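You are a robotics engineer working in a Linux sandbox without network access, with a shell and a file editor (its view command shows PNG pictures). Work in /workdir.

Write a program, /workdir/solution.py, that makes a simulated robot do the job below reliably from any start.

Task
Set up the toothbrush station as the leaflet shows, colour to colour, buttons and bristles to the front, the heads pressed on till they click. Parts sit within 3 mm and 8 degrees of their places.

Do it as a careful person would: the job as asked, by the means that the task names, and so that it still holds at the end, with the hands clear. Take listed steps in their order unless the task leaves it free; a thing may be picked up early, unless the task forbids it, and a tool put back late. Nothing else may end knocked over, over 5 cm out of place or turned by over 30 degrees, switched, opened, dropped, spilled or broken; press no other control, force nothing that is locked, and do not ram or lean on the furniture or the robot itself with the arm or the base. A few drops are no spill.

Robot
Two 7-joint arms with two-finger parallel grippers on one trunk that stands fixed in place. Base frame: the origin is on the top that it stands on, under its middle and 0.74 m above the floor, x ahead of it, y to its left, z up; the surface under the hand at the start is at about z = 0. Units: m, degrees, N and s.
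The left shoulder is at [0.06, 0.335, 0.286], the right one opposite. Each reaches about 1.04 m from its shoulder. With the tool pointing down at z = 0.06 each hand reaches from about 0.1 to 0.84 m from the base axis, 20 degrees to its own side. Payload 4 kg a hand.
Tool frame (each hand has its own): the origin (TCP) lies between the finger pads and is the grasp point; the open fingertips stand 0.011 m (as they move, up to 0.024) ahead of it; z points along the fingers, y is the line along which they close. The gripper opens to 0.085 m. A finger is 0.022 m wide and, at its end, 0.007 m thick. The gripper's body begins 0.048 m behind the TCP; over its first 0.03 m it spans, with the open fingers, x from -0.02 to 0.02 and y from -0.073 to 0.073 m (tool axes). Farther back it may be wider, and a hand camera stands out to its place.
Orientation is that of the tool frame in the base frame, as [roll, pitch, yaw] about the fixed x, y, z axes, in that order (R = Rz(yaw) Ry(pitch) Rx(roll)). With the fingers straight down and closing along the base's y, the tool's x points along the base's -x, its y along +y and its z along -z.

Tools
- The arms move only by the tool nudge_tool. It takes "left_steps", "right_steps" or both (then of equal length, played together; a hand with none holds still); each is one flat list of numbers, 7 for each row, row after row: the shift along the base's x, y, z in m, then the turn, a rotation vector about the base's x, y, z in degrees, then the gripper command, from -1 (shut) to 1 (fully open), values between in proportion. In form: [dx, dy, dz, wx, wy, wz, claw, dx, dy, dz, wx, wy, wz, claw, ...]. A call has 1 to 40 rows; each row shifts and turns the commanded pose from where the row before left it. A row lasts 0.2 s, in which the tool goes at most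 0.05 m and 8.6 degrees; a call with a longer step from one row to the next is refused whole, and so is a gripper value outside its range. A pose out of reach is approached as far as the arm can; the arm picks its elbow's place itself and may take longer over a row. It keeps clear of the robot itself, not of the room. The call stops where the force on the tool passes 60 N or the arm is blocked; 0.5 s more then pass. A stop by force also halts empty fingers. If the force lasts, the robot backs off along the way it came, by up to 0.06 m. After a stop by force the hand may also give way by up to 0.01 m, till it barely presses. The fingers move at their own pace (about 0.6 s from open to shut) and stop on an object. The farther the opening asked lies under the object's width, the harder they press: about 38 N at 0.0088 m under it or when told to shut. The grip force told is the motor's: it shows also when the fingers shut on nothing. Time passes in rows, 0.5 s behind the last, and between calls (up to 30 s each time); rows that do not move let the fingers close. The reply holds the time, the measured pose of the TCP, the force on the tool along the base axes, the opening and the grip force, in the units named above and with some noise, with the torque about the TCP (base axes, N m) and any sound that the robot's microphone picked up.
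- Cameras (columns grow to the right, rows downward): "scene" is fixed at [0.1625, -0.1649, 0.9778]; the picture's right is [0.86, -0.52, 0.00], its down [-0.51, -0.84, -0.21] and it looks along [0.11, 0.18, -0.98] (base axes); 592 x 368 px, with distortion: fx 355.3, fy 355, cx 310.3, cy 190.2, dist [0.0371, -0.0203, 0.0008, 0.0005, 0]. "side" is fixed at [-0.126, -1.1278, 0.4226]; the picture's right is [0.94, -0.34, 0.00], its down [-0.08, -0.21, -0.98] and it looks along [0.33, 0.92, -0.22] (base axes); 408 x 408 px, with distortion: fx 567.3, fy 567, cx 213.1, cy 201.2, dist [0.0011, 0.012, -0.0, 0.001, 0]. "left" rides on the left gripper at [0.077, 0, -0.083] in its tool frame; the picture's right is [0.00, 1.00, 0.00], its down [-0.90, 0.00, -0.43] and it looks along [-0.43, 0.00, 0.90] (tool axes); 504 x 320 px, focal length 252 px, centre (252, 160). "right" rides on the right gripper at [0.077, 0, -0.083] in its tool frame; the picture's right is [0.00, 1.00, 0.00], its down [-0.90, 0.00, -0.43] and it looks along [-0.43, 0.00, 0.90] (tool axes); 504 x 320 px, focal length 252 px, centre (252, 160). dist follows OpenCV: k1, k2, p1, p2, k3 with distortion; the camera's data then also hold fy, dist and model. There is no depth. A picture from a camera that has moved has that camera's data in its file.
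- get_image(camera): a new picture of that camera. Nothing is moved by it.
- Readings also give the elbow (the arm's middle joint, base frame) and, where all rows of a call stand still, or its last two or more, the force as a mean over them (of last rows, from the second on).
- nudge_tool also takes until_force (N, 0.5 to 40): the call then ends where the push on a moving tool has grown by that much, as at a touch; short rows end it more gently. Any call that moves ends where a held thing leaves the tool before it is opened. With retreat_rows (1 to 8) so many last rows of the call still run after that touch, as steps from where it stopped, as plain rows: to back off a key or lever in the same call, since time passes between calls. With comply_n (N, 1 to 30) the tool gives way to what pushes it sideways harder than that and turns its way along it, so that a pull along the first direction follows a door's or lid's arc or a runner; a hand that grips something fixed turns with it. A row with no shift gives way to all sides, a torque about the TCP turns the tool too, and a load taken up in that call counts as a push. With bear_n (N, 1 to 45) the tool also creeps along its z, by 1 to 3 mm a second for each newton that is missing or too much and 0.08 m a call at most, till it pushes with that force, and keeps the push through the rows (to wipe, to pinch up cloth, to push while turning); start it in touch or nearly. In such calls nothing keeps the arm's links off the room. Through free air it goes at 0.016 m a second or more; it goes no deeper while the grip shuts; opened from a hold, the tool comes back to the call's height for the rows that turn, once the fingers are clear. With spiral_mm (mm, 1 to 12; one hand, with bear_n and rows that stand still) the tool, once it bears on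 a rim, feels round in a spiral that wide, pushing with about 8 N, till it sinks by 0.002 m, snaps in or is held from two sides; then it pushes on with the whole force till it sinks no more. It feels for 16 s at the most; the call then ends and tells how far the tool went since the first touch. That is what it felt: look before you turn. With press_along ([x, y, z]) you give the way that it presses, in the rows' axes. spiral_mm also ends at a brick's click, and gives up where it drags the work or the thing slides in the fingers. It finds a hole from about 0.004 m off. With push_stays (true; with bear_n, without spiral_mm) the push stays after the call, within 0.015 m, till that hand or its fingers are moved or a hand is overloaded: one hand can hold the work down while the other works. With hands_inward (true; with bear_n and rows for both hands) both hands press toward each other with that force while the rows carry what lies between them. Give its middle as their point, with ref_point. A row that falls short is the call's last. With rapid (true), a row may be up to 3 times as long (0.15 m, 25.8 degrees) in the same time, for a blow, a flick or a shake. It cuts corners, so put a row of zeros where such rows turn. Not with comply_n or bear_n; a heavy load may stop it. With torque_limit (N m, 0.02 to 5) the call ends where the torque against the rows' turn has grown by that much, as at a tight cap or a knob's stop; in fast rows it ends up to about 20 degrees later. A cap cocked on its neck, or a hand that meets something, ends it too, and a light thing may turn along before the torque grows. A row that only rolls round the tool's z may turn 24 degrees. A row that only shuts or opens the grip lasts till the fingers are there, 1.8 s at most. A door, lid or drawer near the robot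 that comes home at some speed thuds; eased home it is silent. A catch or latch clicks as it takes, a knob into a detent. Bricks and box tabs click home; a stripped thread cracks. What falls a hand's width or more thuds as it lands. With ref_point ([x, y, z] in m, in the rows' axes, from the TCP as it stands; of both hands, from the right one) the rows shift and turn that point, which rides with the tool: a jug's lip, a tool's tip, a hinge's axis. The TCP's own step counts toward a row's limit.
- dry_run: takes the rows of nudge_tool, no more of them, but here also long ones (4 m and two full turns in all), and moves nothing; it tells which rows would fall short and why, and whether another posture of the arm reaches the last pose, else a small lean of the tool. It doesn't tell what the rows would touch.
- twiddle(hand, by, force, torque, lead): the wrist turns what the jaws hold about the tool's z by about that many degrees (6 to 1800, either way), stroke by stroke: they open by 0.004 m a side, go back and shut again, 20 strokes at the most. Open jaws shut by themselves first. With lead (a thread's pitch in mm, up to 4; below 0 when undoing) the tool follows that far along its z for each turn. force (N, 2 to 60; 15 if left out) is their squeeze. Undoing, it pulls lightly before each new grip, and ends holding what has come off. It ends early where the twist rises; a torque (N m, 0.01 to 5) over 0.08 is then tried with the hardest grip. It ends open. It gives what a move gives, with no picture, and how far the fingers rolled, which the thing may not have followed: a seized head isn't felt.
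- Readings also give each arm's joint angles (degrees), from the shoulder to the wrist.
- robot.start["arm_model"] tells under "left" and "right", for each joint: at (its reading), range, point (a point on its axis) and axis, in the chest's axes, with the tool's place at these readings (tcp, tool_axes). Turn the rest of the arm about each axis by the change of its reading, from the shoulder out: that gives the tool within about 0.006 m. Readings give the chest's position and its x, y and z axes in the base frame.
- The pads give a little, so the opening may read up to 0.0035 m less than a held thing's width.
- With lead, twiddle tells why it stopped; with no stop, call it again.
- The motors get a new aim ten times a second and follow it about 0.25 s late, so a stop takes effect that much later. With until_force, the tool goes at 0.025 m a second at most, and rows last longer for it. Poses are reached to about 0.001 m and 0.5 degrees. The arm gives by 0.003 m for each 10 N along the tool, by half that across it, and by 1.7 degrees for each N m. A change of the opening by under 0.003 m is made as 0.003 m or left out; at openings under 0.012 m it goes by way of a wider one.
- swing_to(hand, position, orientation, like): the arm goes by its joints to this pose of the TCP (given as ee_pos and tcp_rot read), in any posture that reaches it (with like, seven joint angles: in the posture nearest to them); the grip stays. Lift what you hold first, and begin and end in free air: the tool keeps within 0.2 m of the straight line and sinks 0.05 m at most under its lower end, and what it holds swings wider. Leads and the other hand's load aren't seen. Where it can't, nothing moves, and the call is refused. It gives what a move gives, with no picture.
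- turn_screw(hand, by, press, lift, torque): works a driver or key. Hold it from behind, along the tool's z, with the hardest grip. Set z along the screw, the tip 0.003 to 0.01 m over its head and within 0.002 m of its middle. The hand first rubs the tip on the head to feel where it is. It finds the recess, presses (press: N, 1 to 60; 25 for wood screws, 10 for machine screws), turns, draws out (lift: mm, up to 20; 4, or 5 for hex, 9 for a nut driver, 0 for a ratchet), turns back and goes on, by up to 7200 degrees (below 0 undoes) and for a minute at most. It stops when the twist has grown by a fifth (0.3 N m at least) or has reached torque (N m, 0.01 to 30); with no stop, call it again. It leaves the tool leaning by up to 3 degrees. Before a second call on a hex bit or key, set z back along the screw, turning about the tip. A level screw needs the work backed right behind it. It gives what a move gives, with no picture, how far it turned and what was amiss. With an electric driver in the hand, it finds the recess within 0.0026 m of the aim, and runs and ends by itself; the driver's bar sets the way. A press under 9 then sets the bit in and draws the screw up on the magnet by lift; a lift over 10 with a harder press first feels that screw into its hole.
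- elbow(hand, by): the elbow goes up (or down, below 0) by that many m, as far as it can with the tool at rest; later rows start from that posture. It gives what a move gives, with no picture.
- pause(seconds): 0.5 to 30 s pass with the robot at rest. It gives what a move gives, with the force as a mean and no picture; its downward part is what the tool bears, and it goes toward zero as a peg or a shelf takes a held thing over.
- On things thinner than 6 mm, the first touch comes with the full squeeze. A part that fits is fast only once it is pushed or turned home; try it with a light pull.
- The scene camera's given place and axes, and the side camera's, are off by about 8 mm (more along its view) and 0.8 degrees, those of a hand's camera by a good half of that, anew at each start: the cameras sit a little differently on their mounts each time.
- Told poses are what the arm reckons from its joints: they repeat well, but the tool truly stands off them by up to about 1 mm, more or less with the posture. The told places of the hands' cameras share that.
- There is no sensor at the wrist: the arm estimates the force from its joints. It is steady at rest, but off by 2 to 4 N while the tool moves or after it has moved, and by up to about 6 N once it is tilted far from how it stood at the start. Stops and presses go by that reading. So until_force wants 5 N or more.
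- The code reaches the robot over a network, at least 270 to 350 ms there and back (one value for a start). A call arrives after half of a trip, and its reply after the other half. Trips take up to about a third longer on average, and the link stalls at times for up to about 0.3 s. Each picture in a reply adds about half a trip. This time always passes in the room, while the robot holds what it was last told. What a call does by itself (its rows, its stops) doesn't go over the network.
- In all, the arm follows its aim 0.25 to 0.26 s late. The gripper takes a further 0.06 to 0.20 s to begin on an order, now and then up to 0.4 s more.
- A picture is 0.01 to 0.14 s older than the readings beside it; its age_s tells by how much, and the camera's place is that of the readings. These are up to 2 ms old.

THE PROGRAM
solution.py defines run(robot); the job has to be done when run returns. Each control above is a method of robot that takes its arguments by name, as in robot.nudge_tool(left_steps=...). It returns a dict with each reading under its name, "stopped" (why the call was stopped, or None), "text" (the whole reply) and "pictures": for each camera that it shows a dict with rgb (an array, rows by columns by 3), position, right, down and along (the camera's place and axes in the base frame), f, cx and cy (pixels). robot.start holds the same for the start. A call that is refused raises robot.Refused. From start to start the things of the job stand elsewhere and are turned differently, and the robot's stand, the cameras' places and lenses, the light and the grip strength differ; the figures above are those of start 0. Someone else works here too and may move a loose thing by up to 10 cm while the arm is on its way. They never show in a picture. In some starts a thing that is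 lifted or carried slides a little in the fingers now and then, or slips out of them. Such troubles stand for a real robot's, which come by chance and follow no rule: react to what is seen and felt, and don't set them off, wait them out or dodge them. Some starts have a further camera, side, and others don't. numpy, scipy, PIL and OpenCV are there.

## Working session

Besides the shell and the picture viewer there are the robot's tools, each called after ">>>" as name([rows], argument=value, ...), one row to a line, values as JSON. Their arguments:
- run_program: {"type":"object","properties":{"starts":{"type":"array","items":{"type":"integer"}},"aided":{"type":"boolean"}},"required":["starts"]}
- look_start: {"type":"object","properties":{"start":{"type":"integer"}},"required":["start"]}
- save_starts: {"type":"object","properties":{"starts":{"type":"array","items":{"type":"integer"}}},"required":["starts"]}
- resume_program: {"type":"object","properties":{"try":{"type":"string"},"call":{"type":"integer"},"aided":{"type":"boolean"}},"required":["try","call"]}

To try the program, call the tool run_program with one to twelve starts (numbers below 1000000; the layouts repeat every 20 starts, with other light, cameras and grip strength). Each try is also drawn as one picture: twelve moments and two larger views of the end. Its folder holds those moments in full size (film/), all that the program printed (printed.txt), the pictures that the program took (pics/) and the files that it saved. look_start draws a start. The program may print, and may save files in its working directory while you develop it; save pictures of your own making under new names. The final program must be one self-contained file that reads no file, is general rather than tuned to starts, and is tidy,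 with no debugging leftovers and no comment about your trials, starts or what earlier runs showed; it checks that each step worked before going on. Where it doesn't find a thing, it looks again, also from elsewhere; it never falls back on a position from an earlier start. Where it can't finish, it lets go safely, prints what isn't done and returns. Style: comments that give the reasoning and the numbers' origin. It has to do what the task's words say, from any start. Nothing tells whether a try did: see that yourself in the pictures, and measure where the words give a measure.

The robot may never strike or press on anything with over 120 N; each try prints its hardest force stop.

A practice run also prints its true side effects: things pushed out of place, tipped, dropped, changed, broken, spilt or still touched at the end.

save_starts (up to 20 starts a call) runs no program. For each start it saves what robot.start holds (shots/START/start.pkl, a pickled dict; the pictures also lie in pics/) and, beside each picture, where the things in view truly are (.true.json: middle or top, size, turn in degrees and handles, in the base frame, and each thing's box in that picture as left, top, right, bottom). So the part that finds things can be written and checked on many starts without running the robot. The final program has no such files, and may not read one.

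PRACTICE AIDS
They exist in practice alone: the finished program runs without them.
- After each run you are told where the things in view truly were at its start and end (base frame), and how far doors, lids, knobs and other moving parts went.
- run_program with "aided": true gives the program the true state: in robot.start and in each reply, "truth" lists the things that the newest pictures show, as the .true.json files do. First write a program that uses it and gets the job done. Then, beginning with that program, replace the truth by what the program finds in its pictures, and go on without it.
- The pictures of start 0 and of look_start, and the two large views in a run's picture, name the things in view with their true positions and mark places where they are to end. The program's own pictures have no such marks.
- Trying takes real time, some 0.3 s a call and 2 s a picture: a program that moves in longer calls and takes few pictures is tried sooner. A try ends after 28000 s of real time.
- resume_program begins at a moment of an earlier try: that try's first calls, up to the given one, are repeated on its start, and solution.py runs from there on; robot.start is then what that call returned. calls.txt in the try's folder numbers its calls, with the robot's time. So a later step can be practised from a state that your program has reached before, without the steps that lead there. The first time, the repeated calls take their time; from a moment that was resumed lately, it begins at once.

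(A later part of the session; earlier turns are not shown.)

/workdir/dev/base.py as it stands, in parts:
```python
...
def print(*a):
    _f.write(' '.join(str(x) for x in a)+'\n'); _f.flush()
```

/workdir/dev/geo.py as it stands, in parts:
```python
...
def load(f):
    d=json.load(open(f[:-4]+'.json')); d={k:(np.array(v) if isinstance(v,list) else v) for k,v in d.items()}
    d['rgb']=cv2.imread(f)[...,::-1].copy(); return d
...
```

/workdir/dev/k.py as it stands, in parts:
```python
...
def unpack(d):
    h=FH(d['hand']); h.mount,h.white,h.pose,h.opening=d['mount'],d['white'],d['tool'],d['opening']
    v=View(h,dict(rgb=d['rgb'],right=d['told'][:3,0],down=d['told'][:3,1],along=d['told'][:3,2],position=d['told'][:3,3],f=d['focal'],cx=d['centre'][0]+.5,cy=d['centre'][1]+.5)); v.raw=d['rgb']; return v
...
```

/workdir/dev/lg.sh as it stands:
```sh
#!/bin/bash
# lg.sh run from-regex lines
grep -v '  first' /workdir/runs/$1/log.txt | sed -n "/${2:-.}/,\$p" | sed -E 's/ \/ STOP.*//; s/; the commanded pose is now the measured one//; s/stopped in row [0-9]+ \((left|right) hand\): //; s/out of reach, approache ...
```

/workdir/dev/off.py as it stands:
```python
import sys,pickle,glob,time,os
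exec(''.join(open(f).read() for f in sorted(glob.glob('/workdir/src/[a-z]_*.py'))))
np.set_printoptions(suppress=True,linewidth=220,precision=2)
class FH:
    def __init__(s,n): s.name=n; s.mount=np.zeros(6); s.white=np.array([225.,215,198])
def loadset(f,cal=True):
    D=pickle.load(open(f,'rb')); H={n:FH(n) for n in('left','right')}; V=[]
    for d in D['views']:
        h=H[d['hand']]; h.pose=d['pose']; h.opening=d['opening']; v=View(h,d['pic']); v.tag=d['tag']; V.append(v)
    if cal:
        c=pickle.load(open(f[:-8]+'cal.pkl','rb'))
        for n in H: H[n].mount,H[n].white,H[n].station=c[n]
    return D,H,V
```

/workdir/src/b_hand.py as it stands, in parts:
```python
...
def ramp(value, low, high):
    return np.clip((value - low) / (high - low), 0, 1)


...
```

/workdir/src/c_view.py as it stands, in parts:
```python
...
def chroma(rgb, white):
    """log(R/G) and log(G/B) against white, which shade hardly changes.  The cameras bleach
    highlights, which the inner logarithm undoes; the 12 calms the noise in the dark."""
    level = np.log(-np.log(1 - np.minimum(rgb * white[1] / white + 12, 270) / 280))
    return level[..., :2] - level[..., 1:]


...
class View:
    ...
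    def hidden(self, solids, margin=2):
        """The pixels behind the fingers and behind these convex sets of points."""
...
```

View /workdir/dev/m.png

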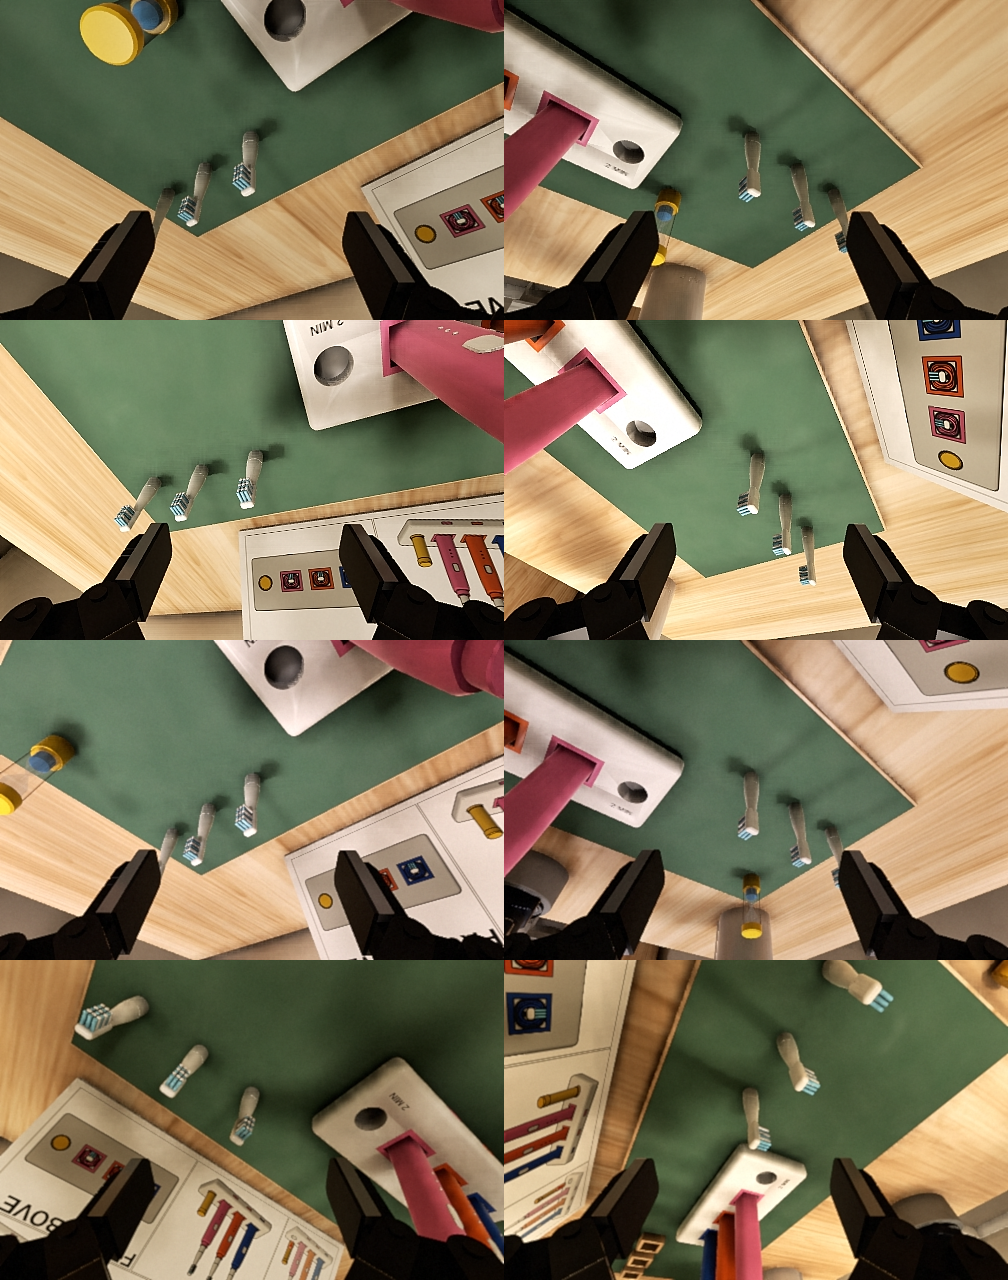

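```bash
cd /workdir; dev/lg.sh 014_start8 'find HEAD' 46 150; echo ------; dev/lg.sh 014_start0 'find HEAD' 36 150
```

```text
298|695s find HEAD pink r [366 -185 44] t0 y-2 err[0.1 -0.2 0.0] Tt0 y-90.0 c0.79 v2.0
298|695s plan r hold0 final lean 0>0 yaw 178 cost -0.0 stop 0
304|710s grasp w10.9 F44 [366 -185 44] t0 y-2 err[0.1 -0.1 0.0] Tt1 y-93.0
306|714s load [302 -55 222] t0 y0 err[0.0 -0.8 0.2] Tt0 y-90.0  S [301.0 -19.3] 0.3
310|722s insert off [-0.1 -0.1 5.5] F [-1 2 -2]
311|725s   nudge_tool heard: snap
311|725s press off [3.3 2.2 -0.4] F [-1 1 0]
319|742s find HEAD pink r [364 -309 44] t0 y4 err[-1.6 -3.8 -0.0] Tt0 y-90.0 c0.71 v1.4
319|742s ! changed HEAD orange [365 -248 44] t0 y-16 err[-0.7 -1.8 -0.0] Tt0 y-90.0 was [368 -244 44]
319|742s ! changed HEAD blue [295 -111 51] t71 y-55 err[-3.2 -53.7 -132.9] Tt1 y-90.0 was [-425 98 22]
327|766s find HEAD pink r [365 -305 44] t0 y1 err[-0.8 0.1 -0.0] Tt0 y-90.0 c0.63 v2.0
327|766s plan r hold0 final lean 0>0 yaw 181 cost -0.0 stop 0
336|783s grasp w11.3 F44 [365 -305 44] t0 y1 err[-0.3 -0.3 -0.0] Tt0 y-90.0
338|789s load [300 -56 222] t0 y1 err[-0.4 -1.3 -0.5] Tt0 y-90.0  S [301.0 -19.3] 0.3
345|815s load [301 -54 218] t0 y0 err[-0.5 -0.9 -0.1] Tt0 y-90.0  S [301.0 -19.3] 0.3
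349|822s insert off [0.5 -0.9 1.6] F [0 0 0]
351|828s press off [1.2 0.8 -39.3] F [1 1 3]
352|830s ! nudge_tool heard: thud
359|844s find HEAD pink r [414 -49 49] t16 y178 err[-25.2 7.1 31.8] Tt97 y-92.0 c0.81 v1.6
365|859s find HEAD pink r None 
371|873s ! search HEAD pink [443 -58 15] t97 y-177 err[-0.1 -1.5 1.8] Tt97 y-92.0
377|885s find HEAD pink r [443 -57 15] t97 y139 err[0.4 -1.2 1.2] Tt97 y-92.0 c0.58 v1.6
377|885s ! changed HEAD blue [486 104 49] t126 y-163 err[46.6 160.9 33.2] Tt97 y-92.0 was [295 -111 51]
377|885s plan l hold1 ASIDE [401 -69 16] t90 lean 6>8 yaw -3 cost 0.5 stop 0
386|912s grasp w14.0 F42 [443 -56 15] t97 y139 err[0.3 -0.4 1.2] Tt97 y-92.0
396|934s find HEAD pink l [401 -68 15] t95 y-120 err[0.5 0.8 1.3] Tt94 y-2.0 c0.78 v1.9
396|934s plan r hold0 ASIDE [401 -69 16] t90 lean 6>3 yaw 269 cost 0.1 stop 0
405|956s grasp w11.3 F44 [402 -69 15] t95 y-120 err[-0.1 0.5 0.3] Tt94 y-1.0
415|975s find HEAD pink r [402 -68 16] t90 y179 err[0.9 -0.7 2.7] Tt94 y0.0 c0.78 v1.8
415|975s plan l hold0 ASIDE [250 155 44] t0 lean 31>60 yaw 91 cost 1.4 stop 0
427|1002s grasp w11.3 F45 [402 -67 16] t90 y179 err[1.9 -0.3 2.7] Tt94 y1.0
438|1031s find HEAD pink l [235 116 20] t82 y69 err[1.1 1.0 -0.1] Tt84 y-19.0 c0.93 v2.0
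445|1046s find HEAD pink l [234 116 22] t84 y112 err[0.7 0.9 1.9] Tt84 y-19.0 c0.96 v2.0
445|1046s plan l hold0 ASIDE [277 -219 44] t0 lean 40>45 yaw 73 cost 1.2 stop 0
454|1067s grasp w11.3 F45 [234 116 22] t84 y112 err[0.6 0.7 0.9] Tt85 y-18.0
467|1107s find HEAD pink r [276 -219 44] t0 y26 err[-0.2 -0.8 -0.0] Tt0 y-60.0 c0.80 v1.9
467|1107s plan r hold0 final lean 10>10 yaw 206 cost 0.1 stop 0
478|1127s grasp w11.3 F45 [276 -219 44] t0 y26 err[-0.3 -0.7 -0.0] Tt0 y-63.0
480|1132s load [301 -55 222] t0 y1 err[-0.6 -0.7 0.4] Tt0 y-89.0  S [301.0 -19.3] 0.3
487|1157s load [301 -57 218] t1 y0 err[0.1 0.2 -0.0] Tt1 y-89.0  S [301.0 -19.3] 0.3
494|1183s load [300 -58 218] t1 y0 err[-0.5 0.5 -1.6] Tt1 y-89.0  S [301.0 -19.3] 0.3
499|1206s ! insert FAILED off [2.6 -3.7 15.8] F [0 0 11]
503|1218s ! SETBACK it did not get there
510|1234s find HEAD pink r [303 -196 44] t0 y25 err[0.7 -0.6 0.0] Tt0 y-59.0 c0.85 v2.0
510|1234s plan r hold0 final lean 5>5 yaw 205 cost 0.1 stop 0
521|1255s grasp w11.3 F45 [303 -196 44] t0 y25 err[-0.5 0.5 0.0] Tt0 y-63.0
------
219|514s find HEAD pink r [365 -235 44] t0 y-3 err[-0.8 0.6 0.0] Tt0 y-90.0 c0.76 v2.0
219|514s plan r hold0 final lean 0>0 yaw 177 cost -0.0 stop 0
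225|528s grasp w11.2 F38 [365 -234 44] t0 y-3 err[-0.6 0.0 0.0] Tt0 y-91.0
227|532s load [300 -106 223] t0 y0 err[-1.5 0.2 0.0] Tt0 y-88.0  S [299.6 -69.8] 0.4
231|540s insert off [0.4 0.3 8.3] F [-0 2 2]
232|544s   nudge_tool heard: snap
232|544s press off [3.6 2.1 -0.1] F [-0 0 5]
240|559s find HEAD pink r [299 -106 186] t4 y-6 err[-1.8 0.5 -0.9] Tt1 y-88.0 c0.66 v1.3
247|577s find HEAD orange r [365 -295 44] t0 y-3 err[-0.8 0.4 -0.0] Tt0 y-90.0 c0.77 v2.0
247|577s plan r hold0 final lean 0>0 yaw 177 cost -0.0 stop 0
257|594s ! SETBACK the arm fell short
264|608s find HEAD orange r [365 -295 44] t0 y-3 err[-0.9 0.4 0.0] Tt0 y-90.0 c0.75 v2.0
264|608s plan r hold0 final lean 10>10 yaw 177 cost 0.7 stop 0
276|630s grasp w11.2 F38 [365 -294 44] t0 y-3 err[-0.3 0.9 0.0] Tt0 y-90.0
278|636s load [299 -54 222] t0 y0 err[-1.0 0.8 0.3] Tt1 y-87.0  S [299.6 -69.8] 0.4
282|642s insert off [-0.1 0.2 9.4] F [-0 0 0]
283|646s   nudge_tool heard: snap
283|646s press off [0.2 0.7 -0.3] F [-0 -0 2]
291|663s find HEAD orange r [300 -52 186] t4 y-7 err[-1.5 2.0 -0.8] Tt1 y-88.0 c0.59 v1.2
298|680s find HEAD blue r None 
310|698s ! search HEAD blue [332 -100 70] t10 y19 err[31.9 4.6 -117.0] Tt0 y-88.0
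317|716s find HEAD blue r [437 -481 16] t113 y-160 err[78.7 -124.6 -27.4] Tt0 y-90.0 c0.56 v1.6
325|733s find HEAD blue r None 
332|747s ! search HEAD blue [365 -355 44] t0 y1 err[-0.4 0.1 0.0] Tt0 y-90.0
339|764s find HEAD blue r [365 -355 44] t0 y-3 err[-0.3 0.5 -0.0] Tt0 y-90.0 c0.58 v1.8
339|764s plan r hold0 final lean 0>0 yaw 177 cost -0.0 stop 0
350|784s grasp w11.2 F38 [365 -354 44] t0 y-3 err[-0.2 1.0 -0.0] Tt0 y-90.0
352|791s load [299 -1 221] t0 y0 err[-1.7 0.7 0.4] Tt1 y-88.0  S [299.6 -69.8] 0.4
356|798s insert off [1.1 0.2 9.2] F [-2 2 1]
357|802s   nudge_tool heard: snap
357|802s press off [1.7 1.5 -0.4] F [-2 -1 36]
359|806s ! move failed right [0.30 -0.00 0.24 0.10 0.00 180.50] [0.30 -0.00 0.26 0.70 -0.39 180.50] [-95 -22 -133 98 -18 68 -33]
365|818s find HEAD blue r [300 -2 187] t0 y2 err[-1.2 0.3 -0.4] Tt1 y-88.0 c0.54 v1.3
372|835s find sand timer r [247 -214 47] t0 err[-0.0 0.9 -0.0] Tt0 y74.0 c0.78 v2.0
372|835s plan r hold0 final lean 20>20 yaw 164 cost 0.6 stop 0
383|854s grasp w24.1 F33 [247 -214 47] t0 err[-0.3 1.1 -0.0] Tt1 y74.0
```

```bash
cd /workdir; cat > dev/t11.py <<'E'
exec(open('/workdir/dev/k.py').read())
def slim(v):
    rgb,white=v.rgb,v.hand.white
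    back=cv2.medianBlur(rgb.astype(np.uint8),45).astype(np.float32)
    c,cb=chroma(rgb,white),chroma(back,white)
    red,warm=np.moveaxis(c,-1,0)
    dl=np.log((rgb[...,1]+12)/(back[...,1]+12))
    d=np.linalg.norm(c-cb,axis=-1)
    green=np.hypot(red+.31,warm-.29)
    gate=ramp(green,0.12,0.26)*ramp(-np.hypot(red-.05,warm-.1),-.6,-.45)
    return gate*ramp(np.hypot(d,0.4*dl),0.08,0.25)
ims=[]
for s in (0,8,3,10):
    K=[k for k in pickle.load(open(f'runs/014_start{s}/keep.pkl','rb')) if k['kind']=='find' and 'head' in k['part']]
    k=K[0]
    for d in k['views']:
        v=unpack(d); t=time.time(); e=slim(v); e[v.hidden([])]=.3; ims.append(np.dstack([e*255]*3).astype(np.uint8))
print(time.time()-t)
cv2.imwrite('dev/m.png',np.vstack([np.hstack(ims[i:i+2]) for i in range(0,8,2)]))
E
OMP_NUM_THREADS=1 python3 dev/t11.py
```

```text
0.042409420013427734
```

View /workdir/dev/m.png

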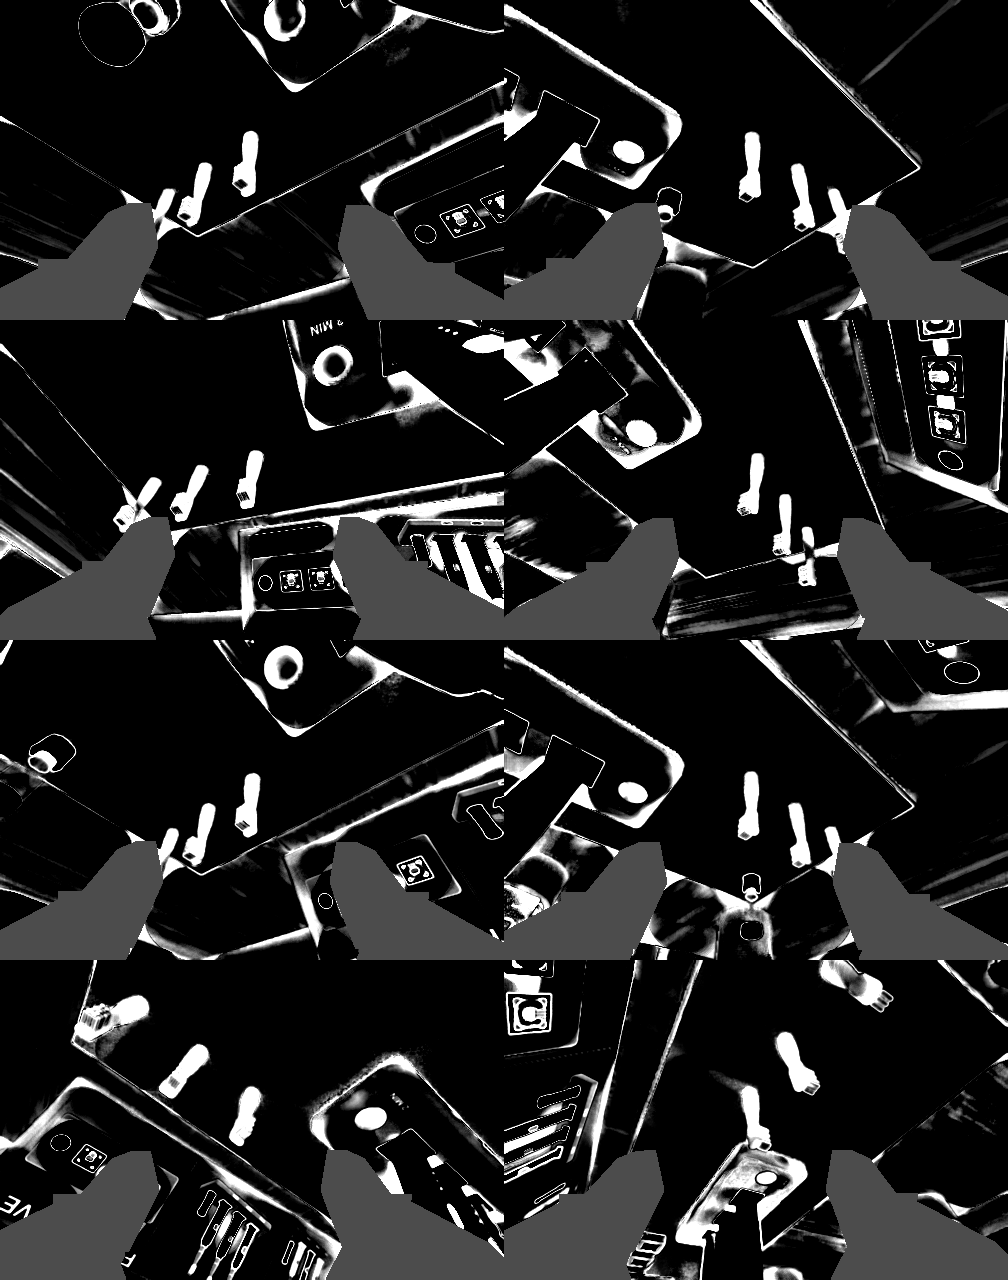

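```bash
cd /workdir; cat dev/t5.py | head -50; ls runs/011_start3 runs/012_start3 runs/013_start0; ls runs/014_start3/pics | grep json | sed -n 5,22p | tr '\n' ' '; grep -E 'bearings|first' runs/014_start10/log.txt; grep -n -i "trim\|fell short" runs/014_start0/log.txt | head -3; sed -n 246,262p runs/014_start0/calls.txt | cut -c1-260
```

```text
exec(open('/workdir/dev/off.py').read())
TN={'handle':lambda p:p.name.replace(' ',' brush '),'ring':lambda p:p.name.replace(' ',' brush ')}
def truth_of(p,pose,T):
    n='sonic brush head' if 'head' in p.name else 'sand timer' if 'timer' in p.name else p.name.replace(' ',' brush ')
    t=min([t for t in T if t['name']==n],key=lambda t:np.linalg.norm(np.array(t['centre'])-pose[:3,3]))
    return t
def desc(p,pose,F,T,off):
    if pose is None: return 'NONE'
    t=truth_of(p,pose,T); c=pose[:3,3]-off+(pose[:3,0]*-.0035 if 'head' in p.name else 0); r=F.rate(pose[None],.002)
    return f"{np.round((c-t['centre'])*1e3,1)} t{angle_between(pose[:3,2],UP):.0f}/{t['tilt']}"+('' if p.round else f" y{np.degrees(np.arctan2(pose[1,0],pose[0,0])):.0f}")+f" c{r[1][0]:.2f} v{r[2][0]:.1f}"
if __name__=='__main__':
  for f in sorted(glob.glob('/workdir/runs/011_*/data.pkl'))[int(sys.argv[1])::2]:
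    D,H,V=loadset(f); S=np.array([t for t in D['truth'] if 'station' in t['name']][0]['centre'])
    sc=Scene(); sc.set_station((H['left'].station+H['right'].station)/2); off=np.r_[sc.station[:2]-S[:2],0]; print(f)
    for p in sc.parts:
        t0=time.time(); F=Finder(sc,p,[V[i] for i in(0,1,3,6,7,9)]); p.pose=F.search(); s=desc(p,p.pose,F,D['truth'],off)+f' {time.time()-t0:.1f}s'
        if p.pose is not None:
            t=truth_of(p,p.pose,D['truth']); vs=[v for v in V if v.tag==t['name']]
            if vs and ('head' not in p.name or abs(t['centre'][1]-S[1]+.225)<.02):
                F=Finder(sc,p,vs); s+=' || '+desc(p,F.follow(p.pose),F,D['truth'],np.r_[vs[0].hand.station[:2]-S[:2],0])
        print('  ',p.name[:8],s,flush=True)
runs/011_start3:
cal.pkl
calls.txt
data.pkl
film
film.png
log.txt
pics
printed.txt
solution.py

runs/012_start3:
calls.txt
film
film.png
printed.txt
solution.py

runs/013_start0:
calls.txt
film
film.png
keep.pkl
log.txt
pics
printed.txt
solution.py
008_right.json 010_right.json 014_right.json 017_right.json 019_right.json 022_right.json 027_left.json 030_left.json 036_left.json 043_left.json 049_left.json 052_left.json 056_left.json 060_left.json 064_left.json 075_left.json 085_left.json 088_left.json 43|87s bearings True [0.30045982 0.08069424 0.08754298] [6.0 3.3 -5.0 -2.3 -3.6 1.6][245 231 210] [-0.0 -0.1 -3.0 -0.5 3.4 -0.5][199 183 158]
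43|87s   first pink handle [370 306 84] t0 y-0 err[-0.2 0.7 0.0] true t0 y-90.0
43|87s   first orange handle [370 370 84] t0 y-86 err[-0.0 -0.5 0.0] true t0 y-90.0
43|87s   first blue handle [370 240 82] t0 y-8 err[0.3 0.1 -2.0] true t0 y-90.0
43|87s   first pink ring [158 389 7] t29 err[1.2 -0.5 1.8] true t0 y-62.0
43|87s   first orange ring [162 291 9] t90 err[-0.2 0.3 0.5] true t90 y-87.0
43|87s   first blue ring [156 218 5] t0 err[-0.1 0.5 -0.5] true t0 y86.0
43|87s   first HEAD pink handle [366 -85 44] t0 y-3 err[0.5 0.4 -0.0] true t0 y-90.0
43|87s   first HEAD orange handle [366 -144 44] t0 y-4 err[0.4 0.8 -0.0] true t0 y-90.0
43|87s   first HEAD blue handle [366 -205 44] t0 y-2 err[0.6 0.6 0.0] true t0 y-90.0
43|87s   first sand timer [245 -300 12] t90 err[0.8 0.7 -0.1] true t90 y1.0
57:257|594s ! SETBACK the arm fell short
246 576.7 s nudge_tool
247 577.1 s get_image
248 580.8 s nudge_tool
249 583.6 s nudge_tool
250 583.9 s get_image
251 585.7 s nudge_tool
252 586.9 s nudge_tool
253 588.0 s nudge_tool
254 590.2 s nudge_tool
255 591.4 s nudge_tool
256 592.5 s nudge_tool
257 593.7 s nudge_tool
258 595.0 s nudge_tool
259 600.2 s nudge_tool
260 602.1 s nudge_tool
261 602.5 s get_image
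262 606.7 s nudge_tool
```

```bash
cd /workdir; for s in 0 8 3 10; do grep -E 'find [a-z]+ ring|grasp w1[6-9]' runs/014_start$s/log.txt | cut -c1-130; done; grep -E 'find.*timer' runs/014_start*/log.txt | cut -c6-140 | awk 'NR<8||NR>14'
```

```text
137|332s find pink ring l [201 -131 13] t0 err[-0.4 0.3 -0.5] true t0 y56.0 c1.00 v2.0
148|350s grasp w18.4 F32 [201 -131 13] t0 err[-0.5 1.2 -0.5] true t1 y56.0
164|383s find orange ring l [193 -71 13] t0 err[-0.6 0.4 -0.5] true t0 y-56.0 c1.00 v2.0
175|403s grasp w18.7 F32 [194 -71 13] t0 err[-0.5 0.4 -0.5] true t0 y-56.0
189|433s find blue ring l [153 86 5] t12 err[-0.4 0.7 -0.0] true t180 y-23.0 c0.99 v1.7
201|458s grasp w18.0 F32 [153 85 5] t12 err[-0.2 -0.6 -0.0] true t180 y-22.0
220|532s find pink ring l [211 151 13] t0 err[0.2 0.3 -0.5] true t0 y102.0 c0.99 v2.0
232|555s grasp w17.9 F38 [212 151 13] t0 err[-0.4 0.0 -0.5] true t0 y104.0
246|584s find orange ring r [187 31 13] t0 err[0.2 -0.8 -0.5] true t0 y-7.0 c0.76 v2.0
254|603s grasp w18.3 F37 [188 32 13] t0 err[-0.5 0.0 -0.5] true t0 y-7.0
271|639s find blue ring l [195 284 13] t0 err[0.0 0.3 -0.5] true t0 y14.0 c1.00 v1.8
282|659s grasp w17.9 F41 [195 285 13] t0 err[0.4 -0.4 -0.5] true t0 y12.0
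143|309s find pink ring l [168 289 13] t0 err[0.7 -0.2 -0.5] true t0 y171.0 c1.00 v2.0
151|326s grasp w18.5 F44 [167 289 13] t0 err[0.5 0.1 -0.5] true t0 y171.0
167|358s find orange ring l [175 117 14] t0 err[0.4 -0.8 0.5] true t0 y105.0 c1.00 v2.0
181|388s grasp w17.8 F35 [175 118 14] t0 err[0.2 1.0 0.5] true t0 y103.0
200|427s find blue ring l [99 399 4] t0 err[0.6 0.5 -0.5] true t0 y-4.0 c0.94 v1.7
220|468s find blue ring l [99 399 4] t0 err[1.0 -0.1 -0.5] true t0 y-4.0 c0.94 v1.8
233|500s find blue ring l [99 399 4] t0 err[0.8 -0.3 -0.5] true t0 y-4.0 c0.93 v1.8
246|532s find blue ring l [99 399 4] t11 err[0.5 -0.5 -0.8] true t0 y-4.0 c0.95 v2.0
254|554s find blue ring l [98 399 5] t0 err[0.4 -0.2 -0.5] true t0 y-4.0 c0.96 v2.0
264|582s find blue ring l [99 399 4] t0 err[0.8 -0.3 -0.5] true t0 y-4.0 c0.92 v1.8
274|611s find blue ring l [99 399 4] t11 err[0.7 -0.4 -0.8] true t0 y-4.0 c0.94 v1.9
145|333s find pink ring l [157 391 4] t0 err[-0.1 1.0 -0.5] true t0 y-62.0 c0.88 v2.0
156|354s grasp w17.5 F34 [157 391 4] t0 err[-0.0 -0.7 -0.5] true t0 y-64.0
171|390s find orange ring l [162 291 10] t83 err[0.4 0.4 0.7] true t90 y-87.0 c0.77 v2.0
179|408s find orange ring l [163 291 9] t90 err[0.9 -0.2 0.4] true t90 y-87.0 c0.82 v2.0
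186|426s find orange ring l [163 292 9] t90 err[0.9 0.5 0.4] true t90 y-87.0 c0.78 v2.0
193|443s find orange ring l [163 291 9] t90 err[0.7 0.3 0.4] true t90 y-87.0 c0.79 v2.0
199|456s find blue ring l [155 217 4] t0 err[-0.5 0.3 -0.5] true t0 y86.0 c0.95 v1.2
210|476s grasp w18.5 F38 [156 217 4] t0 err[0.5 0.4 -0.5] true t0 y86.0
014_start0/log.txt:372|835s find sand timer r [247 -214 47] t0 err[-0.0 0.9 -0.0] true t0 y74.0 c0.78 v2.0
014_start0/log.txt:397|881s find sand timer r [299 -154 55] t0 err[-0.9 0.5 -0.0] true t0 y15.0 c0.70 v1.3
014_start10/log.txt:635|1497s find sand timer r [244 -300 12] t90 err[-0.2 0.9 -0.0] true t90 y1.0 c0.77 v1.9
014_start10/log.txt:668|1596s find sand timer r [300 -3 55] t0 err[0.2 1.0 -0.0] true t0 y-169.0 c0.62 v1.4
014_start3/log.txt:692|1609s find sand timer r [181 -246 47] t0 err[0.2 -0.9 -0.0] true t0 y-173.0 c0.76 v2.0
014_start3/log.txt:699|1626s find sand timer r [181 -246 47] t0 err[-0.0 -0.9 -0.0] true t0 y-173.0 c0.81 v2.0
014_start3/log.txt:723|1676s find sand timer r [248 -6 55] t0 err[-0.2 -1.4 0.0] true t0 y112.0 c0.72 v1.4
014_start8/log.txt:1329|3321s find sand timer r [239 -266 47] t0 err[0.2 -1.2 -0.0] true t0 y-109.0 c0.79 v2.0
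014_start8/log.txt:1370|3440s find sand timer r [241 -265 47] t0 err[0.5 -1.0 -0.0] true t0 y-71.0 c0.79 v2.0
014_start8/log.txt:1407|3560s find sand timer r [242 -265 47] t0 err[0.3 -0.6 -0.0] true t0 y-85.0 c0.77 v2.0
014_start8/log.txt:1449|3683s find sand timer r [241 -265 47] t0 err[1.0 0.2 -0.0] true t0 y-25.0 c0.79 v2.0
```

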